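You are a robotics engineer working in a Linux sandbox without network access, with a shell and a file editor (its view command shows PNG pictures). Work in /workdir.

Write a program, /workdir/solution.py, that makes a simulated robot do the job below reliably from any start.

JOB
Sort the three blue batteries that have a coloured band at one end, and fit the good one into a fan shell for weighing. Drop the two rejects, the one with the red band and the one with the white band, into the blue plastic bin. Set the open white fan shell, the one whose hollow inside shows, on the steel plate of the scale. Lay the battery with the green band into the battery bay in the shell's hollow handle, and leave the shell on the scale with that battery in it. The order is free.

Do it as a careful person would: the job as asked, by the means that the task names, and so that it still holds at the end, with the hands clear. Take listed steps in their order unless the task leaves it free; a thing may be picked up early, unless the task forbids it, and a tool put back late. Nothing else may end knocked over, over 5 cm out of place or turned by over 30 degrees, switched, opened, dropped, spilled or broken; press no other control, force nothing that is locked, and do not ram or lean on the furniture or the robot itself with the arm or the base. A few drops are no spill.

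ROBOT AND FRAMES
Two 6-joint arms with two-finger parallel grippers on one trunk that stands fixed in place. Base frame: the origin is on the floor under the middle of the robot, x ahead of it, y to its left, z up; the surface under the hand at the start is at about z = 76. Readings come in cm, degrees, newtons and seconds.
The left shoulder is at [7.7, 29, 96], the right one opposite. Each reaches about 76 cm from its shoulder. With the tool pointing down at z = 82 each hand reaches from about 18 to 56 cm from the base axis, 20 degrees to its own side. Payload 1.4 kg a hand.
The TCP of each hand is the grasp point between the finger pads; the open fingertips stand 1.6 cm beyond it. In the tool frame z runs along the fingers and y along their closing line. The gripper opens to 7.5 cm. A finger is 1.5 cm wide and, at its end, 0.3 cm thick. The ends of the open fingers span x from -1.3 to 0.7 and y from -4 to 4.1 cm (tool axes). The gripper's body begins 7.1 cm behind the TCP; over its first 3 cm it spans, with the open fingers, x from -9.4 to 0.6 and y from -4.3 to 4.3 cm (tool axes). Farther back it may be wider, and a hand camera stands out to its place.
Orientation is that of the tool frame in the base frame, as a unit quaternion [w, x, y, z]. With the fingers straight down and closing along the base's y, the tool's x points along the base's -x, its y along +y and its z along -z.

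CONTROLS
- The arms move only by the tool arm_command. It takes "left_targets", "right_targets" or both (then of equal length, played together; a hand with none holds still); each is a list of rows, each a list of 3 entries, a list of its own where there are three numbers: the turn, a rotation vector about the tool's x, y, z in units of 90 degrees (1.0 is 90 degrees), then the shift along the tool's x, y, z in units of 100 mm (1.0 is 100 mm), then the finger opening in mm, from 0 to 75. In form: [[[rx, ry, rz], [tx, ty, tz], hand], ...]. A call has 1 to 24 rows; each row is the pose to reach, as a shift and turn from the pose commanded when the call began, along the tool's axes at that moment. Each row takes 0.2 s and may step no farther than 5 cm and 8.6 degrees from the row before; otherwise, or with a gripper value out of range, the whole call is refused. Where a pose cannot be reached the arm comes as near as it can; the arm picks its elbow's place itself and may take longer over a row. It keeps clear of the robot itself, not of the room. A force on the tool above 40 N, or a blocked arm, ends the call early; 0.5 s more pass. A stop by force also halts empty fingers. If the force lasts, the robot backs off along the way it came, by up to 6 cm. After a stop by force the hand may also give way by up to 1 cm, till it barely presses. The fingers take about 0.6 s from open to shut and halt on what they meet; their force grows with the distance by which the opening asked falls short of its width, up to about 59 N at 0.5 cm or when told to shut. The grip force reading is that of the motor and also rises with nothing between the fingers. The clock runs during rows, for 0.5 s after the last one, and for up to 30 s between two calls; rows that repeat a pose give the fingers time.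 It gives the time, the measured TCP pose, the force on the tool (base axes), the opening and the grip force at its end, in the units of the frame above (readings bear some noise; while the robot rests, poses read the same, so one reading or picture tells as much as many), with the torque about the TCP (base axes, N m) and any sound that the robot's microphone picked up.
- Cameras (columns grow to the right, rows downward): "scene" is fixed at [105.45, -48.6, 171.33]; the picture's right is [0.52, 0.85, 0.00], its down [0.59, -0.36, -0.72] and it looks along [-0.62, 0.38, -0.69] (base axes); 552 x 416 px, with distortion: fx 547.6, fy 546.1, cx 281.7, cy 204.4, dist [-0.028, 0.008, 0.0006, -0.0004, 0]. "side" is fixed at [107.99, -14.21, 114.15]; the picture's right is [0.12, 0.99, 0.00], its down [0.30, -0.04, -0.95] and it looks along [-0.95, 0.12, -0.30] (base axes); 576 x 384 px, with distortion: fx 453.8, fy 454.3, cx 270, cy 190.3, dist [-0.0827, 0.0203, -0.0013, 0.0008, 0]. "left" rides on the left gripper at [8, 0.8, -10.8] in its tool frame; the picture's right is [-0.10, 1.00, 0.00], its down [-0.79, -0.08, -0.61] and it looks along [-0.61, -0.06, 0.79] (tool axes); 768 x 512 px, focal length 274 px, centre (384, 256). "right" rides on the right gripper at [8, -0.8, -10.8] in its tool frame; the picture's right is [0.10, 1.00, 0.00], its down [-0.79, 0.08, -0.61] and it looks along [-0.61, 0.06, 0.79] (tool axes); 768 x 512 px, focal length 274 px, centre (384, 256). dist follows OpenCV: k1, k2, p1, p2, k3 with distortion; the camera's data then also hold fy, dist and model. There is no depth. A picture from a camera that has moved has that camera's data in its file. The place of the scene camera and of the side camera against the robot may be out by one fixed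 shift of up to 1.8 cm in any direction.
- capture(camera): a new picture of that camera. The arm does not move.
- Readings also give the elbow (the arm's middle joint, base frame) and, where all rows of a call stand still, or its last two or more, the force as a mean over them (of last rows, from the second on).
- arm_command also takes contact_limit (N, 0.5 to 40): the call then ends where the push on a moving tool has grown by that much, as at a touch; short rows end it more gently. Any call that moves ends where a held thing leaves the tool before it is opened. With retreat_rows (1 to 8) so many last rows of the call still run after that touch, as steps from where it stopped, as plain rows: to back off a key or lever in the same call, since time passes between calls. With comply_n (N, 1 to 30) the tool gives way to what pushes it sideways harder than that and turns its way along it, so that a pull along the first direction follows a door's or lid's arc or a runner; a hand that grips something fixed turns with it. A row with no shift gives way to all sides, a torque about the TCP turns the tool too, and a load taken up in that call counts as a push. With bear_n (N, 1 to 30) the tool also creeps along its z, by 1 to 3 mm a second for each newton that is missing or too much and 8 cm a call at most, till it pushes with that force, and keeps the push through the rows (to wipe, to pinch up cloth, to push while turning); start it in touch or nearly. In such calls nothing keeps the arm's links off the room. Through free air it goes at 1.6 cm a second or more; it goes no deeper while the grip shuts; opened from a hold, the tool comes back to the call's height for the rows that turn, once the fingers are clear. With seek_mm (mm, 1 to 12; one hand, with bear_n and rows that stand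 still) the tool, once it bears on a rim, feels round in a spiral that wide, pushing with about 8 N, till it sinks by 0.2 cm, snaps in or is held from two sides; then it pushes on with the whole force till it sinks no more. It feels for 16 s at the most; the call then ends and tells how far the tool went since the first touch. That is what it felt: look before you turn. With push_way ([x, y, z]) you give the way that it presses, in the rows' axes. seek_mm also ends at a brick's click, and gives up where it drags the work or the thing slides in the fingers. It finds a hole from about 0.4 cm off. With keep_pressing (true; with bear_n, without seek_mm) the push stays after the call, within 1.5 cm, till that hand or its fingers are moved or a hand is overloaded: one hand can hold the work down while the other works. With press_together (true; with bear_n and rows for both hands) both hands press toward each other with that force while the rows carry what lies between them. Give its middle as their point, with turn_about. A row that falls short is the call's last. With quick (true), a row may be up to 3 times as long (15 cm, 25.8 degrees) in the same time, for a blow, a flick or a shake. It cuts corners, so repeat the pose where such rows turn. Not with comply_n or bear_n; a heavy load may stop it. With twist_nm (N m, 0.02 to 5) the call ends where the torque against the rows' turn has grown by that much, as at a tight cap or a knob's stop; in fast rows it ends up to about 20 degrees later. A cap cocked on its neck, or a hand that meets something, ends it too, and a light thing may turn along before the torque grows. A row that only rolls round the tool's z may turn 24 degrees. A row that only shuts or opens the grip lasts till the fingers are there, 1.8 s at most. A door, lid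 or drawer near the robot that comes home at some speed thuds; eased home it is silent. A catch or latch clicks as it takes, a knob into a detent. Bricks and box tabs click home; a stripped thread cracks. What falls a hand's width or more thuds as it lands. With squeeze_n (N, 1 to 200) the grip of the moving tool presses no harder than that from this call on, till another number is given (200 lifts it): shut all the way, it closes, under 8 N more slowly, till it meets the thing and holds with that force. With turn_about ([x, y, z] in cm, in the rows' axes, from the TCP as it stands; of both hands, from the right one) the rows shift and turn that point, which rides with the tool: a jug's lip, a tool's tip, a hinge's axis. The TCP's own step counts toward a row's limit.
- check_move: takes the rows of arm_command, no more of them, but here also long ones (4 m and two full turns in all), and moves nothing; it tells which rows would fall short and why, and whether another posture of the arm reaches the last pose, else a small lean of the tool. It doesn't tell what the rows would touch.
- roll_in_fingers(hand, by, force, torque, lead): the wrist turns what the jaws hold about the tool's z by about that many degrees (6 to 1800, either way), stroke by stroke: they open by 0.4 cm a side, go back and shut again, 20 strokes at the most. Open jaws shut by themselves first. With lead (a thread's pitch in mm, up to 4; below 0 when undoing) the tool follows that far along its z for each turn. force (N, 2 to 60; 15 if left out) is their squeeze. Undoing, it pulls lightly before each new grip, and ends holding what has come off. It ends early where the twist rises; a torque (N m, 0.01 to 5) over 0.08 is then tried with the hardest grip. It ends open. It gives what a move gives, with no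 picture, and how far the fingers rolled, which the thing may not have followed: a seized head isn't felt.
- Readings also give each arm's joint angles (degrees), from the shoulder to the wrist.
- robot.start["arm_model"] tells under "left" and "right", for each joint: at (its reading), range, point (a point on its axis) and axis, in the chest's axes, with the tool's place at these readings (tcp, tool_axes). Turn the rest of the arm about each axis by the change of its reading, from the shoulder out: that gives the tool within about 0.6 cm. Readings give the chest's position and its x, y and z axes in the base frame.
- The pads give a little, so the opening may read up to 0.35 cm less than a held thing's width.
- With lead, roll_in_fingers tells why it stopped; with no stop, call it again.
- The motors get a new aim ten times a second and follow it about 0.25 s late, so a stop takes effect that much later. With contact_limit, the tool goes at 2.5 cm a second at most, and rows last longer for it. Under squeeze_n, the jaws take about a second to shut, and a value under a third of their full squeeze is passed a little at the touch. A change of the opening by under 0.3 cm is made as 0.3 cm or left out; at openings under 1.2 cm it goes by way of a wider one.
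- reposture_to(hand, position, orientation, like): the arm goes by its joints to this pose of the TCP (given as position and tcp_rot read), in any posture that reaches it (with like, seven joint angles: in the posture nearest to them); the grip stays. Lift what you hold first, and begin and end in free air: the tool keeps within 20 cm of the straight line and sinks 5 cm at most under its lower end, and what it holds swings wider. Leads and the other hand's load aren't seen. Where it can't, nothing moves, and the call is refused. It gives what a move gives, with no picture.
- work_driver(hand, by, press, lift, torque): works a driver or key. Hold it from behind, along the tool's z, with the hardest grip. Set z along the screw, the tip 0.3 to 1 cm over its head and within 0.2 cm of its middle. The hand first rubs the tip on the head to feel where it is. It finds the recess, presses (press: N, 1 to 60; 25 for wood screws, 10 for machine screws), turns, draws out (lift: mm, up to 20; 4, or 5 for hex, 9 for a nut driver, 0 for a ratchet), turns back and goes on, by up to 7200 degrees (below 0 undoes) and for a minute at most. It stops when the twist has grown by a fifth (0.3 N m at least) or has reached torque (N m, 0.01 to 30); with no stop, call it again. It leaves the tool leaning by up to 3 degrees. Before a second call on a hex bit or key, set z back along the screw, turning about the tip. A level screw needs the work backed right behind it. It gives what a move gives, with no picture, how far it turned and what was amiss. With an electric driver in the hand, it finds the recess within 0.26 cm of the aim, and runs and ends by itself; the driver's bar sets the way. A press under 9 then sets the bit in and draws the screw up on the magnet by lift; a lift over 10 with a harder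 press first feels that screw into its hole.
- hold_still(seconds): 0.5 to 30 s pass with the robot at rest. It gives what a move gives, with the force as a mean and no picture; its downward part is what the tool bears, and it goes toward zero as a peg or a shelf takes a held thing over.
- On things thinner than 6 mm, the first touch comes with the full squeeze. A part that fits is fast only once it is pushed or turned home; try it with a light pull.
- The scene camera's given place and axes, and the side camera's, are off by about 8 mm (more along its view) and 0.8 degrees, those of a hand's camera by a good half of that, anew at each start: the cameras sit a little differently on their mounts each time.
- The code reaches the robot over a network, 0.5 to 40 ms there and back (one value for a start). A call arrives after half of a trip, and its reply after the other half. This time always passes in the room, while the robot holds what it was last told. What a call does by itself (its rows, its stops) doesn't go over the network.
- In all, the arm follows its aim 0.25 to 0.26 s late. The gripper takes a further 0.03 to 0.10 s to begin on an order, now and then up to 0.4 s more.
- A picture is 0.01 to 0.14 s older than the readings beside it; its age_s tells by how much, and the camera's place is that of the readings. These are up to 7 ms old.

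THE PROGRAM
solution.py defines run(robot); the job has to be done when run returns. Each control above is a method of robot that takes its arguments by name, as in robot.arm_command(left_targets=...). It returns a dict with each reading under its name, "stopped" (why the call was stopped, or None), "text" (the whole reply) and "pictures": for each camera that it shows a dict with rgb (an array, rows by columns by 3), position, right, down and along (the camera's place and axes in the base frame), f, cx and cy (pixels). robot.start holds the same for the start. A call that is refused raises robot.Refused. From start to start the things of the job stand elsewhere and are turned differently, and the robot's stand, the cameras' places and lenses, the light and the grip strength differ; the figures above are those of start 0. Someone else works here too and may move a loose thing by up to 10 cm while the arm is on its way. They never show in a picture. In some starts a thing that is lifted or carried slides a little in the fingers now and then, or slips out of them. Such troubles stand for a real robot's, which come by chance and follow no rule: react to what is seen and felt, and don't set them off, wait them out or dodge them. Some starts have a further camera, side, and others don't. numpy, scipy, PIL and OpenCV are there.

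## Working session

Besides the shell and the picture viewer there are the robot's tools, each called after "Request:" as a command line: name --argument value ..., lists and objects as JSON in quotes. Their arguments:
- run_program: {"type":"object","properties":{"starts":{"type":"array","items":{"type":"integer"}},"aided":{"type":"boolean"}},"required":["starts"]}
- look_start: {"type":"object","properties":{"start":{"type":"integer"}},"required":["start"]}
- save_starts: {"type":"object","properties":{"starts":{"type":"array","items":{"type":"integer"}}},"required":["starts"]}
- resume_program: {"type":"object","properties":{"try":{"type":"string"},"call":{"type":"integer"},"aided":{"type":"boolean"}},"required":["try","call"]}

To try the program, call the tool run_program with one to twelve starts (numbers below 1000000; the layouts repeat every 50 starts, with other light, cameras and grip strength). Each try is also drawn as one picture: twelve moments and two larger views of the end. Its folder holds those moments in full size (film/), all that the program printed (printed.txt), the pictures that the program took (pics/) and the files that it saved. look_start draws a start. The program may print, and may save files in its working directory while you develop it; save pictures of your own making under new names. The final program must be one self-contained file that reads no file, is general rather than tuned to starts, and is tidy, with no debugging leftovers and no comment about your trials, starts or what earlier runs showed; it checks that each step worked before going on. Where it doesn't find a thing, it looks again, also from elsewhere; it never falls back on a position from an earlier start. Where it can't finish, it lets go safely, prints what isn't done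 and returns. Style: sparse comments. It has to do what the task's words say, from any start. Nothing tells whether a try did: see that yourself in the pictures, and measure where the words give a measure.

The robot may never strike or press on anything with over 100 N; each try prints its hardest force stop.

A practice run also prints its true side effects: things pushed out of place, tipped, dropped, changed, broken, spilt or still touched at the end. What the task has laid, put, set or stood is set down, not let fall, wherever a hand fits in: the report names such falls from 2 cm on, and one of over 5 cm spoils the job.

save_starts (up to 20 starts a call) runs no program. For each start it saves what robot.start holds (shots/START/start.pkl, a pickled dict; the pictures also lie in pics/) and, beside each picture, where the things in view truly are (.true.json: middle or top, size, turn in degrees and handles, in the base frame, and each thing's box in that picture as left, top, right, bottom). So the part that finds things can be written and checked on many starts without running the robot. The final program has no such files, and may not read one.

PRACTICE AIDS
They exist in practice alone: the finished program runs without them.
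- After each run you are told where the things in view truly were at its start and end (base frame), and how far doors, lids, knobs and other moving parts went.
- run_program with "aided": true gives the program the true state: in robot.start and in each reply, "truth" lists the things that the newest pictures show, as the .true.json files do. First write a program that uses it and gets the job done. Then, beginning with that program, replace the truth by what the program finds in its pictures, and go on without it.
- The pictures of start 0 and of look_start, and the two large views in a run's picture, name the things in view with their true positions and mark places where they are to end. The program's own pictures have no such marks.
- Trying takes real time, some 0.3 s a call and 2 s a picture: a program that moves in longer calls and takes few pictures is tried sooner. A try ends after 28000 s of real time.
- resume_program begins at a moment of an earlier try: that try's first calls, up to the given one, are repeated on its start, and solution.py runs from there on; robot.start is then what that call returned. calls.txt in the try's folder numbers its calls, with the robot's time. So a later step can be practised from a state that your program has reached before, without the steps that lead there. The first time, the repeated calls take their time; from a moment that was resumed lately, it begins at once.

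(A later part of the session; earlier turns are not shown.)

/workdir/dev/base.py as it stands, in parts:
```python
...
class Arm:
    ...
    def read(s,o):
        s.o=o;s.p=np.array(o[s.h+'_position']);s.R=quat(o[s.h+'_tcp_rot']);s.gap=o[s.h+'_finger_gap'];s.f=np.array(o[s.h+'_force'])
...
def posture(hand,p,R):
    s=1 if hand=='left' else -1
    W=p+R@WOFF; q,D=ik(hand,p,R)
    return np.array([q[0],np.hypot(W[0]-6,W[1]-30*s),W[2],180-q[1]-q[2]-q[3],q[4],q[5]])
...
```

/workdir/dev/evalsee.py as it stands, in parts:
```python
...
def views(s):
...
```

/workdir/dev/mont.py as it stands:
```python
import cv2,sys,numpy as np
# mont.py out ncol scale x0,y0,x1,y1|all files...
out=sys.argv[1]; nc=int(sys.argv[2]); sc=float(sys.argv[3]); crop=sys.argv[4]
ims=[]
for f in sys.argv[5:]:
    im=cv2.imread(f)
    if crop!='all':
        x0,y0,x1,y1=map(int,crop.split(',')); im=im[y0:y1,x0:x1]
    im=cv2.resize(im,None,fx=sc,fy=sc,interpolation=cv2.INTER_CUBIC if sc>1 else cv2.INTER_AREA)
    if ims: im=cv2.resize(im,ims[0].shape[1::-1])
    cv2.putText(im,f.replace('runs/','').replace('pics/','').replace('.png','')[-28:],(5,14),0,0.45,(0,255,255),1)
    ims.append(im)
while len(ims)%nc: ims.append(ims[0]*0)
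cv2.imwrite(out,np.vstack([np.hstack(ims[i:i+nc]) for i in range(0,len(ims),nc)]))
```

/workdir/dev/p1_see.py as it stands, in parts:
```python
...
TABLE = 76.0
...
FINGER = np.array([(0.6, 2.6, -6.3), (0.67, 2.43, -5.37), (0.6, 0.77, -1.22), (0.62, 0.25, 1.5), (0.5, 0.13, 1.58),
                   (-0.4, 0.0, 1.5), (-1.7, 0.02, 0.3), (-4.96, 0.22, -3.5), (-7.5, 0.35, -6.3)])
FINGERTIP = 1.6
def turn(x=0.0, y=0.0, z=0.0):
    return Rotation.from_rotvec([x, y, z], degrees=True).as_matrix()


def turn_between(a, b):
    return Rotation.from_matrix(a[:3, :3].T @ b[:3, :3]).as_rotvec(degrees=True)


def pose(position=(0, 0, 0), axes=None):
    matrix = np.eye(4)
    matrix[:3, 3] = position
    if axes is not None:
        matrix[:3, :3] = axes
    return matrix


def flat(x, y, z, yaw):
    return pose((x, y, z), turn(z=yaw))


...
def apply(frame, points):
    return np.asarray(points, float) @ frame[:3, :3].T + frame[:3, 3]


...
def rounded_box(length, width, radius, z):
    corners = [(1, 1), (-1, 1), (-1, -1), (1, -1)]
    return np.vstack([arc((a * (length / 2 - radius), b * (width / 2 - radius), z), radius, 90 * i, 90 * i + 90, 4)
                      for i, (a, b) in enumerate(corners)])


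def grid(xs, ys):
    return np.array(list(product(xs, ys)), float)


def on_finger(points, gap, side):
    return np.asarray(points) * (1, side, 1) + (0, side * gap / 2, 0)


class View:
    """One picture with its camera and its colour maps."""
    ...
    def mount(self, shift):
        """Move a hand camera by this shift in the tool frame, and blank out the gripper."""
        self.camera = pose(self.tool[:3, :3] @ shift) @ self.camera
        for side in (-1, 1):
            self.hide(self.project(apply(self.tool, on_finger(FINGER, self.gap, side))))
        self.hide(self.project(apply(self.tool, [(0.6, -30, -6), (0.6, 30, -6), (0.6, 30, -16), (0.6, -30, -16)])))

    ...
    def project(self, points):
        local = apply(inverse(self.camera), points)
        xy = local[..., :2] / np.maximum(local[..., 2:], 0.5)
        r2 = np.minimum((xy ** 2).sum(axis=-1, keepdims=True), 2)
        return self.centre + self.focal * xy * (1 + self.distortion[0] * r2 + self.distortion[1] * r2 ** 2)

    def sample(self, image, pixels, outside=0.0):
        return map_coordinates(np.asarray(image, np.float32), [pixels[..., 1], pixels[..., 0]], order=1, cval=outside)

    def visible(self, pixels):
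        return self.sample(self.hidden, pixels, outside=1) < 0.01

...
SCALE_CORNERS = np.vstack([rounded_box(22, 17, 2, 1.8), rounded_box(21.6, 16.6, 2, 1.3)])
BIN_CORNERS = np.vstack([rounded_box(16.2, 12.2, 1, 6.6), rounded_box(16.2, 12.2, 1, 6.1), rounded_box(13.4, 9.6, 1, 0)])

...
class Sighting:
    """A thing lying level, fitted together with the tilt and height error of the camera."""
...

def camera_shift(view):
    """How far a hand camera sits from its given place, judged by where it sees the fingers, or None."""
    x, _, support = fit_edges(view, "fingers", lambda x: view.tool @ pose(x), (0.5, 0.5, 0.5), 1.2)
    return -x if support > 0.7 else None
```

```bash
cd /workdir && cat > dev/post.py <<'E'
import sys; sys.path.insert(0,'dev')
from evalsee import *
def find_post(views):
    spots=grid(np.arange(40,76),np.arange(-60,60))
    columns=np.array([np.column_stack([spots,np.full(len(spots),z)]) for z in np.arange(TABLE+2,TABLE+36,2)])
    score=np.zeros(len(spots))
    for view in views:
        ray=np.column_stack([spots-view.camera[:2,3],np.zeros(len(spots))]); ray/=np.linalg.norm(ray,axis=1,keepdims=True)
        across=np.cross(ray,(0,0,1))
        def dark(p):
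            px=view.project(p); return np.where(view.visible(px),view.sample(view.darkness,px),np.nan)
        core=np.minimum(dark(columns-across),dark(columns+across))
        step=np.clip(core-np.maximum(dark(columns-5*across),dark(columns+5*across)),-.1,.1)
        score+=np.nansum(step,axis=0)/np.maximum(np.isfinite(step).sum(0),8)
        foot=np.clip(dark(columns[0])-dark(columns[0]-7*ray-(0,0,2)),-.1,.1)
        score+=.3*np.nan_to_num(foot)
    return spots[score.argmax()],score.max()
if __name__=='__main__':
  for s in range(40):
    V,th,_=views(s); c=th['bench scale']['centre'][:2]; out=[]
    for ks in(('scene','side','left','right'),('scene','left','right'),('scene',)):
        p,sc=find_post([V[k] for k in ks]); out.append((tuple(p-c),round(sc,2)))
    print(s,out)
E
python3 dev/post.py
```

```text
0 [((18.0, 55.0), 0.31), ((18.0, 55.0), 0.19), ((16.0, 55.0), 0.13)]
1 [((21.0, 60.0), 0.31), ((21.0, 58.0), 0.19), ((19.0, 60.0), 0.13)]
2 [((21.0, 54.0), 0.23), ((8.0, 65.0), 0.16), ((22.0, 55.0), 0.13)]
3 [((17.0, 56.0), 0.2), ((17.0, 55.0), 0.16), ((15.0, 57.0), 0.13)]
4 [((17.0, 60.0), 0.23), ((17.0, 53.0), 0.15), ((16.0, 59.0), 0.13)]
5 [((19.0, 58.0), 0.24), ((19.0, 57.0), 0.16), ((16.0, 59.0), 0.13)]
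6 [((26.0, 50.0), 0.23), ((26.0, 49.0), 0.15), ((19.0, 55.0), 0.13)]
7 [((20.0, 57.0), 0.32), ((20.0, 57.0), 0.2), ((19.0, 54.0), 0.13)]
8 [((22.0, 57.0), 0.24), ((17.0, 58.0), 0.13), ((17.0, 58.0), 0.13)]
9 [((17.0, 59.0), 0.29), ((15.0, 58.0), 0.16), ((14.0, 61.0), 0.13)]
10 [((19.0, 55.0), 0.23), ((20.0, 55.0), 0.21), ((21.0, 54.0), 0.13)]
11 [((20.0, 56.0), 0.29), ((21.0, 59.0), 0.17), ((20.0, 56.0), 0.13)]
12 [((20.0, 56.0), 0.19), ((17.0, 63.0), 0.14), ((20.0, 57.0), 0.13)]
13 [((20.0, 59.0), 0.22), ((21.0, 59.0), 0.16), ((18.0, 59.0), 0.13)]
14 [((18.0, 58.0), 0.28), ((18.0, 58.0), 0.18), ((16.0, 60.0), 0.13)]
15 [((21.0, 52.0), 0.26), ((21.0, 52.0), 0.16), ((16.0, 57.0), 0.13)]
16 [((19.0, 54.0), 0.3), ((18.0, 56.0), 0.2), ((21.0, 54.0), 0.13)]
17 [((18.0, 55.0), 0.25), ((16.0, 56.0), 0.13), ((14.0, 57.0), 0.1)]
18 [((19.0, 57.0), 0.23), ((21.0, 54.0), 0.14), ((20.0, 53.0), 0.13)]
19 [((22.0, 57.0), 0.26), ((22.0, 57.0), 0.18), ((21.0, 57.0), 0.13)]
20 [((20.0, 59.0), 0.28), ((20.0, 55.0), 0.16), ((20.0, 55.0), 0.13)]
21 [((21.0, 55.0), 0.29), ((21.0, 55.0), 0.16), ((21.0, 55.0), 0.13)]
22 [((19.0, 58.0), 0.25), ((21.0, 59.0), 0.18), ((16.0, 60.0), 0.13)]
23 [((18.0, 57.0), 0.26), ((19.0, 58.0), 0.19), ((19.0, 58.0), 0.12)]
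24 [((22.0, 56.0), 0.31), ((22.0, 56.0), 0.18), ((20.0, 55.0), 0.13)]
25 [((18.0, 54.0), 0.3), ((18.0, 54.0), 0.17), ((14.0, 57.0), 0.13)]
26 [((19.0, 59.0), 0.29), ((18.0, 59.0), 0.19), ((14.0, 61.0), 0.13)]
27 [((21.0, 57.0), 0.2), ((21.0, 57.0), 0.2), ((17.0, 58.0), 0.13)]
28 [((20.0, 56.0), 0.24), ((20.0, 56.0), 0.15), ((20.0, 55.0), 0.13)]
29 [((21.0, 56.0), 0.24), ((6.0, 66.0), 0.15), ((9.0, 64.0), 0.11)]
30 [((21.0, 56.0), 0.09), ((23.0, 60.0), 0.07), ((10.0, 65.0), 0.07)]
31 [((18.0, 61.0), 0.31), ((19.0, 63.0), 0.2), ((18.0, 64.0), 0.13)]
32 [((21.0, 57.0), 0.25), ((22.0, 56.0), 0.14), ((18.0, 56.0), 0.13)]
33 [((17.0, 56.0), 0.34), ((17.0, 56.0), 0.21), ((16.0, 57.0), 0.13)]
34 [((21.0, 57.0), 0.3), ((21.0, 57.0), 0.18), ((20.0, 59.0), 0.1)]
35 [((18.0, 57.0), 0.29), ((17.0, 56.0), 0.17), ((17.0, 56.0), 0.13)]
36 [((19.0, 56.0), 0.23), ((19.0, 56.0), 0.12), ((19.0, 56.0), 0.09)]
37 [((18.0, 59.0), 0.28), ((19.0, 56.0), 0.16), ((15.0, 59.0), 0.13)]
38 [((20.0, 57.0), 0.21), ((24.0, 55.0), 0.09), ((18.0, 58.0), 0.08)]
39 [((19.0, 57.0), 0.2), ((21.0, 54.0), 0.13), ((21.0, 54.0), 0.13)]
```

```bash
cd /workdir && cat > dev/post.py <<'E'
import sys; sys.path.insert(0,'dev')
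from evalsee import *
def find_post(views):
    spots=grid(np.arange(40,76),np.arange(-60,60))
    feet=np.column_stack([spots,np.full(len(spots),TABLE)])
    columns=feet+np.arange(2,30,2)[:,None,None]*(0,0,1)
    score=np.zeros(len(spots))
    for view in views:
        ray=(feet-view.camera[:3,3])*(1,1,0); ray/=np.linalg.norm(ray,axis=1,keepdims=True)
        across=np.cross(ray,(0,0,1))
        dark=lambda p:view.sample(view.darkness,view.project(p),np.nan)
        step=np.minimum(dark(columns-across),dark(columns+across))-np.maximum(dark(columns-5*across),dark(columns+5*across))
        score+=np.nansum(np.clip(step,-.15,.15),axis=0)/np.maximum(np.isfinite(step).sum(0),8)
        foot=np.mean([dark(feet+k*ray) for k in(-1,0,1,2)],0)-np.mean([dark(feet-k*ray) for k in(3,4,5,6)],0)
        score+=.5*np.nan_to_num(np.clip(foot,-.2,.2))
    return spots[score.argmax()],score.max()
if __name__=='__main__':
  A=[]
  for s in range(40):
    V,th,_=views(s); c=th['bench scale']['centre'][:2]; out=[]
    c2=Sighting(V['scene'],'bin',flat(*th['parts bin']['centre'][:2],76,th['parts bin']['yaw']+90),3).pose[:2,3]-th['parts bin']['centre'][:2]
    for ks in(('scene','side'),('scene',)):
        p,sc=find_post([V[k] for k in ks]); out+=[*(p-c),sc]
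    A.append(out+list(p-c-c2)); 
  A=np.array(A); print(A); print(A.mean(0),A.std(0))
E
python3 dev/post.py
```

```text
[[ 21.    54.     0.44  17.    54.     0.25  16.3   58.31]
 [ 20.    57.     0.48  20.    58.     0.25  17.52  59.25]
 [ 18.    56.     0.39  18.    56.     0.24  17.61  57.1 ]
 [ 16.    57.     0.32  16.    56.     0.25  16.53  57.85]
 [ 18.    58.     0.49  17.    57.     0.24  19.73  57.36]
 [ 19.    58.     0.45  20.    56.     0.24  21.1   57.25]
 [ 21.    55.     0.44  17.    57.     0.25  17.59  57.04]
 [ 20.    57.     0.4   17.    56.     0.25  16.84  58.09]
 [ 18.    59.     0.39  17.    58.     0.17  17.78  56.59]
 [ 17.    59.     0.49  15.    58.     0.25  17.54  58.61]
 [ 19.    57.     0.33  19.    56.     0.24  17.54  56.78]
 [ 20.    57.     0.47  19.    59.     0.25  17.18  58.42]
 [ 21.    58.     0.35  20.    56.     0.21  17.28  57.24]
 [ 17.    60.     0.35  17.    61.     0.23  18.48  57.85]
 [ 21.    58.     0.36  21.    58.     0.23  20.16  57.08]
 [ 19.    54.     0.45  17.    55.     0.25  17.18  57.67]
 [ 21.    56.     0.41  21.    55.     0.24  19.58  57.15]
 [ 18.    56.     0.34  13.    58.     0.15  13.93  58.36]
 [ 18.    56.     0.31  19.    56.     0.25  17.6   57.21]
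 [ 21.    58.     0.32  20.    59.     0.23  18.32  57.1 ]
 [ 19.    57.     0.47  18.    58.     0.25  16.92  57.96]
 [ 21.    55.     0.43  21.    56.     0.21  21.08  57.76]
 [ 17.    59.     0.41  22.    58.     0.24  21.5   56.47]
 [ 18.    57.     0.38  18.    57.     0.24  16.84  57.48]
 [ 19.    57.     0.5   19.    57.     0.25  17.93  56.77]
 [ 18.    56.     0.46  20.    56.     0.23  21.51  57.97]
 [ 19.    59.     0.43  16.    58.     0.25  17.25  57.63]
 [ 23.    56.     0.24  23.    56.     0.24  20.96  56.6 ]
 [ 20.    56.     0.37  18.    58.     0.25  16.79  57.71]
 [ 21.    55.     0.25   9.    65.     0.16   7.84  65.44]
 [  8.   -27.     0.21   8.   -28.     0.14   7.04 -28.15]
 [ 18.    61.     0.37  21.    62.     0.23  20.19  57.97]
 [ 20.    59.     0.42  18.    56.     0.25  17.69  56.4 ]
 [ 17.    56.     0.49  17.    58.     0.25  19.62  58.8 ]
 [ 20.    58.     0.47  20.    58.     0.22  19.17  56.15]
 [ 18.    57.     0.47  17.    57.     0.25  17.47  57.67]
 [ 19.    57.     0.36  18.    58.     0.19  16.49  58.54]
 [ 17.    58.     0.5   16.    58.     0.25  17.04  57.48]
 [ 21.    56.     0.34  20.    57.     0.11  18.3   56.52]
 [ 20.    56.     0.29  21.    54.     0.25  17.74  57.24]]
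[18.9  54.95  0.4  18.   55.2   0.23 17.63 55.57] [ 2.33 13.21  0.07  2.97 13.47  0.03  2.85 13.48]
```

```bash
cd /workdir && python3 dev/mont.py dev/a.png 3 0.95 all shots/30/pics/000_scene.png shots/29/pics/000_scene.png shots/17/pics/000_scene.png shots/30/pics/000_side.png shots/29/pics/000_side.png shots/17/pics/000_side.png
```

```text
(no output)
```

View /workdir/dev/a.png

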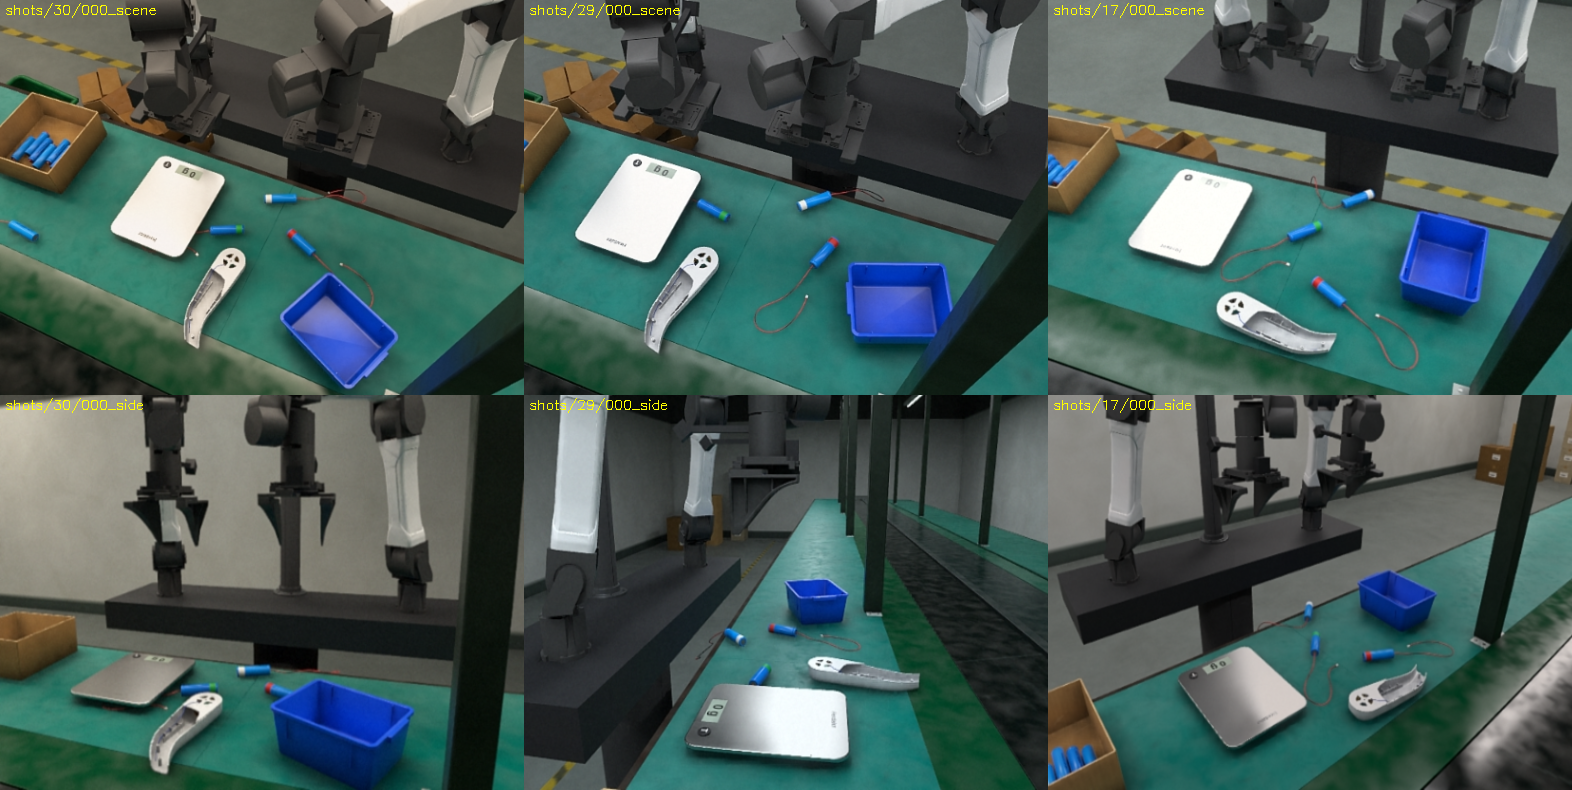

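```bash
cd /workdir && python3 - <<'E'
s=open('dev/p1_see.py').read()
a=s.index('def find_post'); b=s.index('def camera_shift')
s=s[:a]+'''def find_post(views):
    """The foot of the dark column that stands out most from what lies beside and before it."""
    spots = grid(np.arange(44, 76), np.arange(-60, 60))
    feet = np.column_stack([spots, np.full(len(spots), TABLE)])
    columns = feet + np.arange(2, 30, 2)[:, None, None] * (0, 0, 1)
    score = np.zeros(len(spots))
    for view in views:
        def dark(points):
            pixels = view.project(points)
            return np.where(view.visible(pixels), view.sample(view.darkness, pixels), np.nan)
        ray = (feet - view.camera[:3, 3]) * (1, 1, 0)
        ray /= np.linalg.norm(ray, axis=1, keepdims=True)
        across = np.cross(ray, (0, 0, 1))
        beside = np.fmax(dark(columns - 5 * across), dark(columns + 5 * across))
        step = np.clip(np.minimum(dark(columns - across), dark(columns + across)) - beside, -0.15, 0.15)
        foot = np.mean([dark(feet + k * ray) - dark(feet - (k + 4) * ray) for k in (-1, 0, 1, 2)], axis=0)
        evidence = np.nansum(step, axis=0) / np.maximum(np.isfinite(step).sum(axis=0), 8)
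        evidence += 0.5 * np.nan_to_num(np.clip(foot, -0.2, 0.2))
        score += evidence if view.tool is None else 0.7 * evidence
    return flat(*spots[score.argmax()], TABLE, 0)


'''+s[b:]
s=s.replace("BIN_CORNERS = np.vstack([rounded_box(16.2, 12.2, 1, 6.6), rounded_box(16.2, 12.2, 1, 6.1), rounded_box(13.4, 9.6, 1, 0)])","BIN_CORNERS = np.vstack([rounded_box(15.9, 12.4, 1, 6.6), rounded_box(15.9, 12.4, 1, 5.9), rounded_box(14, 10.4, 0.6, 0)])")
open('dev/p1_see.py','w').write(s)
E
cat > dev/post.py <<'E'
import sys; sys.path.insert(0,'dev')
from evalsee import *
A=[]
for s in range(40):
    V,th,_=views(s); c=th['bench scale']['centre'][:2]; out=[]
    for ks in(('scene','side','left','right'),('scene','left','right')):
        out+=list(find_post([V[k] for k in ks])[:2,3]-c-(19,57))
    A.append(out)
A=np.array(A); print(A.T.astype(int)); print(A.mean(0),A.std(0))
E
python3 dev/post.py
```

```text
[[  1   3   1  -2  -2   0   2   1  -1  -1   0   1   2  -2   2   0   2   0  -1   3   0   2  -2  -1   3   1   0   2   1   2   0   0   1  -2   2  -1   1  -2   2   3]
 [ -2   1  -1  -1   2   1  -2   0   2   1   0   0   1   4   0  -4  -1   0  -1   1   0  -3   2   0   0  -1   2  -2  -1  -1   0   3   2  -1   1   0   0   0   0  -1]
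 [  0   3   2  -2  -2   1   2  -1  11  -1   0   1   4  -3   2  -1   2   0   1   3   0   3   3  -1   3   0  -1   2   1   3  18   2   0  -2   2  -1   2   1   7   2]
 [ -5   1   0  -2  -2  -1  -2  -2  -4   1   0   0   0   5   0  -1  -1   0  -2   2  -1  -4   2   0   0  -2   0   0  -1  -1 -43   6  -1  -1   1  -2   2   1  -3  -3]]
[ 0.53  0.03  1.65 -1.57] [1.57 1.56 3.62 6.96]
```

```bash
cd /workdir
python3 - <<'E'
import pickle
st=pickle.load(open('/workdir/shots/0/start.pkl','rb'))
for j in st['arm_model']['left']['joints'] if 'joints' in st['arm_model']['left'] else [st['arm_model']['left']]: print(j)
print([k for k in st], {k:v for k,v in st['pictures']['left'].items() if k!='rgb'})
E
cat > dev/p2_arm.py <<'E'
from p1_see import *  # BUILD-SKIP


# Arm: where its first axis meets the shoulder's height, its links, and the wrist's centre in the tool frame.
SHOULDER = {"left": (6.0, 30.0, 96.0), "right": (6.0, -30.0, 96.0)}
SHOULDER_OFFSET, UPPER_ARM, FOREARM, WRIST_LINK, ELBOW_OFFSET = 2.0, 26.4, 25.23, 7.4, 13.77
WRIST = np.array([-4.33, 0.0, -16.66])
DOWN = np.diag([-1.0, 1.0, -1.0])
WIDE = 7.5


class Setback(Exception):
    """A step did not go as planned."""


def postures(hand, tools):
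    """Bearing, reach and height of the wrist from the shoulder, then its pitch, sway and roll."""
    x, y, z = (tools[:, :3, :3] @ WRIST + tools[:, :3, 3] - SHOULDER[hand]).T
    bearing = np.degrees(np.arctan2(y, x))
    wrist = Rotation.from_euler("z", -bearing[:, None], degrees=True) * Rotation.from_matrix(tools[:, :3, :3] @ DOWN)
    return np.column_stack([bearing, np.hypot(x, y), z, wrist.as_euler("YXZ", degrees=True)])


def tool_in(hand, posture):
    heading = turn(z=posture[0])
    axes = heading @ Rotation.from_euler("YXZ", posture[3:], degrees=True).as_matrix() @ DOWN
    return pose(SHOULDER[hand] + heading @ (posture[1], 0, posture[2]) - axes @ WRIST, axes)


def reserve(hand, tools):
    """About how many degrees each tool pose keeps from the arm's limits."""
    _, reach, height, pitch, sway, roll = postures(hand, tools).T
    out = reach - SHOULDER_OFFSET + WRIST_LINK * np.sin(np.radians(pitch))
    up = height + WRIST_LINK * np.cos(np.radians(pitch))
    span = np.hypot(out, up)
    bend = np.arccos(np.clip((span ** 2 - UPPER_ARM ** 2 - FOREARM ** 2) / (2 * UPPER_ARM * FOREARM), -1, 1))
    lift = np.degrees(np.arctan2(out, up) - np.arctan2(FOREARM * np.sin(bend), UPPER_ARM + FOREARM * np.cos(bend)))
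    flex = 180 + pitch - lift - np.degrees(bend) - ELBOW_OFFSET
    return np.min([5 * (UPPER_ARM + FOREARM - span), 118 - abs(roll), 88 - abs(flex), 88 - abs(sway),
                   160 - np.degrees(bend), lift + 88], axis=0)


def block(xs, ys, zs, spacing):
    """Points that fill a box."""
    spans = [np.linspace(low, high, int((high - low) / spacing) + 2) for low, high in (xs, ys, zs)]
    return np.array(list(product(*spans)))


def fingertips(gap):
    return np.vstack([on_finger(block((-0.45, 0.6), (0, 0.25), (FINGERTIP, FINGERTIP), 2), gap, side) for side in (-1, 1)])


def hand_points(gap):
    """Points over the fingers, the gripper's body, the camera and the wrist, in the tool frame."""
    sections = [block((np.interp(z, (-7.1, 1.6), (-8.4, -0.45)), 0.6), (0, np.interp(z, FINGER[:5, 2], FINGER[:5, 1])), (z, z), 1.5)
                for z in np.linspace(FINGERTIP, -6, 7)]
    finger = np.unique(np.vstack(sections), axis=0)
    return np.vstack([on_finger(finger, gap, -1), on_finger(finger, gap, 1),
                      block((-9.4, 0.6), (-6.5, 6.5), (-10.1, -7.1), 3.1),
                      block((5.8, 10.2), (-2.8, 2.8), (-13, -8.6), 3),
                      block((-8, -0.7), (-3.6, 3.6), (-21, -13), 4.1)])
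E
cat > solution.py <<'E'
import sys; sys.path.insert(0,'/workdir/dev')
from p2_arm import *
import pickle
def run(robot):
    rng=np.random.default_rng(0); out=[]
    w,x,y,z=robot.start['left_tcp_rot']; C=pose(robot.start['left_position'],Rotation.from_quat([x,y,z,w]).as_matrix())
    def rows(P): return [[list(turn_between(C,b)/90),list(C[:3,:3].T@(b[:3,3]-C[:3,3])/10),40.] for b in P]
    n=0
    while n<400:
        near=n<300
        p=(rng.uniform(16,30),rng.uniform(-5,42),rng.choice([78,82,87,92])) if near else (rng.uniform(45,68),rng.uniform(-2,45),rng.choice([78,87]))
        T=pose(p,turn(z=rng.uniform(-180,180))@turn(x=rng.uniform(-15,15))@turn(y=-rng.uniform(-20,30))@DOWN)
        r=reserve('left',T[None])[0]
        if r<(1 if near else -4) or (not near and r>6): continue
        xm=apply(T,hand_points(4))[:,0].min()
        if near and not 9<xm<19: continue
        a,b=postures('left',np.array([C,T])); m=b.copy(); m[1]=max(b[1],36) if near else 36; m[2]=20
        P=[tool_in('left',a+(m-a)*k/4) for k in(1,2,3,4)]; m2=m.copy(); m2[2]=b[2]; P+=[tool_in('left',m2),T]
        o=robot.check_move(left_targets=rows(P)); out.append((T,r,{k:v for k,v in o.items() if k!='pictures'})); n+=1
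    pickle.dump(out,open('probe.pkl','wb'))
E
```

```text
{'at': [29.5, 13.6, 0.0, 80.75, 85.55, 90.4, 29.41], 'range': [[-148.0, 173.0], [-88.0, 118.0], [0.0, 0.0], [2.0, 175.0], [-88.0, 88.0], [2.0, 178.0], [-118.0, 118.0]], 'point': [[6.0, 30.0, -4.09], [7.74, 29.01, 0.0], [7.74, 29.01, 0.0], [13.14, 25.96, 25.66], [34.8, 13.7, 29.79], [38.25, 11.75, 22.39], [34.83, 13.72, 18.86]], 'axis': [[0.0, 0.0, -1.0], [0.4925, 0.8703, 0.0], [0.0, 0.0, 0.0], [0.4925, 0.8703, 0.0], [0.4925, 0.8703, 0.0], [0.8703, -0.4925, 0.0018], [-0.005, -0.0052, 1.0]], 'slides': [False, False, False, False, False, False, False], 'tcp': [30.5, 13.79, 5.73], 'tool_axes': [[-1.0, 0.0016, -0.005], [0.0016, 1.0, 0.0052], [0.005, 0.0052, -1.0]]}
['stopped', 'text', 't', 'left_position', 'left_tcp_rot', 'left_force', 'left_wrist_torque', 'left_finger_gap', 'left_finger_force', 'left_joint angles', 'left_elbow', 'right_position', 'right_tcp_rot', 'right_force', 'right_wrist_torque', 'right_finger_gap', 'right_finger_force', 'right_joint angles', 'right_elbow', 'chest position', 'chest axes', 'pictures', 'arm_model'] {'position': array([ 22.37,  14.45, 112.53]), 'right': array([0.1007, 0.9949, 0.0035]), 'down': array([ 0.7829, -0.0814,  0.6167]), 'along': array([ 0.614 , -0.0594, -0.7871]), 'f': 273.5, 'cx': 384.0, 'cy': 256.0, 'age_s': 0.05}
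```

Request:
run_program --starts '[27]' --aided true

```text
start 27: the program ran to its end; ended at 2 s after 400 calls; force stops 0; side effects: none; picture: runs/005_start27/film.png
truly, at the start (base frame, cm): red-ringed battery middle [23.9, 11.4, 76.9], turned 67.0 degrees; parts bin middle [43.8, 24.5, 79.3], turned -110.0 degrees; white-ringed battery middle [27.2, 2.4, 76.9], turned 116.0 degrees; fan shell middle [46.7, -6.0, 77.3], turned 79.0 degrees; bench scale pan top [37.8, -27.0, 77.8], turned -90.0 degrees; green-ringed battery middle [27.2, -12.2, 76.9], turned 141.0 degrees; battery bay top [46.0, -6.5, 76.2], turned 79.0 degrees; white-ringed battery plug middle [19.2, 10.5, 76.1], turned -42.0 degrees; red-ringed battery plug middle [24.8, 20.4, 76.2], turned -90.0 degrees; green-ringed battery plug middle [19.3, -12.2, 76.1], turned -94.0 degrees; battery lead middle [19.2, 11.5, 74.6]; bench scale middle [36.0, -27.0, 76.9], turned -90.0 degrees; battery lead middle [28.1, 23.0, 76.2]; battery lead middle [17.6, -6.1, 75.4]; bench scale tare button middle [27.4, -32.5, 77.9], slid to -0.0 (shut 0.0, open 0.2); fan wheel middle [47.4, 1.0, 77.2], turned to 0.0 degrees (shut 0.0, open 360.0)
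truly, at the end (base frame, cm): red-ringed battery middle [23.9, 11.4, 76.9], turned 67.0 degrees; parts bin middle [43.8, 24.5, 79.3], turned -110.0 degrees; white-ringed battery middle [27.2, 2.4, 76.9], turned 116.0 degrees; fan shell middle [46.7, -6.0, 77.3], turned 79.0 degrees; bench scale pan top [37.8, -27.0, 77.8], turned -90.0 degrees; green-ringed battery middle [27.2, -12.2, 76.9], turned 141.0 degrees; battery bay top [46.0, -6.5, 76.2], turned 79.0 degrees; white-ringed battery plug middle [19.2, 10.5, 76.1], turned -42.0 degrees; red-ringed battery plug middle [24.8, 20.4, 76.2], turned -90.0 degrees; green-ringed battery plug middle [19.3, -12.2, 76.1], turned -94.0 degrees; battery lead middle [19.2, 11.5, 74.6]; bench scale middle [36.0, -27.0, 76.9], turned -90.0 degrees; battery lead middle [28.1, 23.0, 76.2]; battery lead middle [17.6, -6.1, 75.4]; bench scale tare button middle [27.4, -32.5, 77.9], slid to -0.0 (shut 0.0, open 0.2); fan wheel middle [47.4, 1.0, 77.2], turned to 0.0 degrees (shut 0.0, open 360.0)
truly, parts that move: bench scale tare button slides from 0 (shut) to 2 (open) mm: -0 at the start, -0 to -0 on the way, -0 at the end; fan wheel turns from 0 (shut) to 360 (open) degrees: 0 at the start, 0 to 0 on the way, 0 at the end
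```

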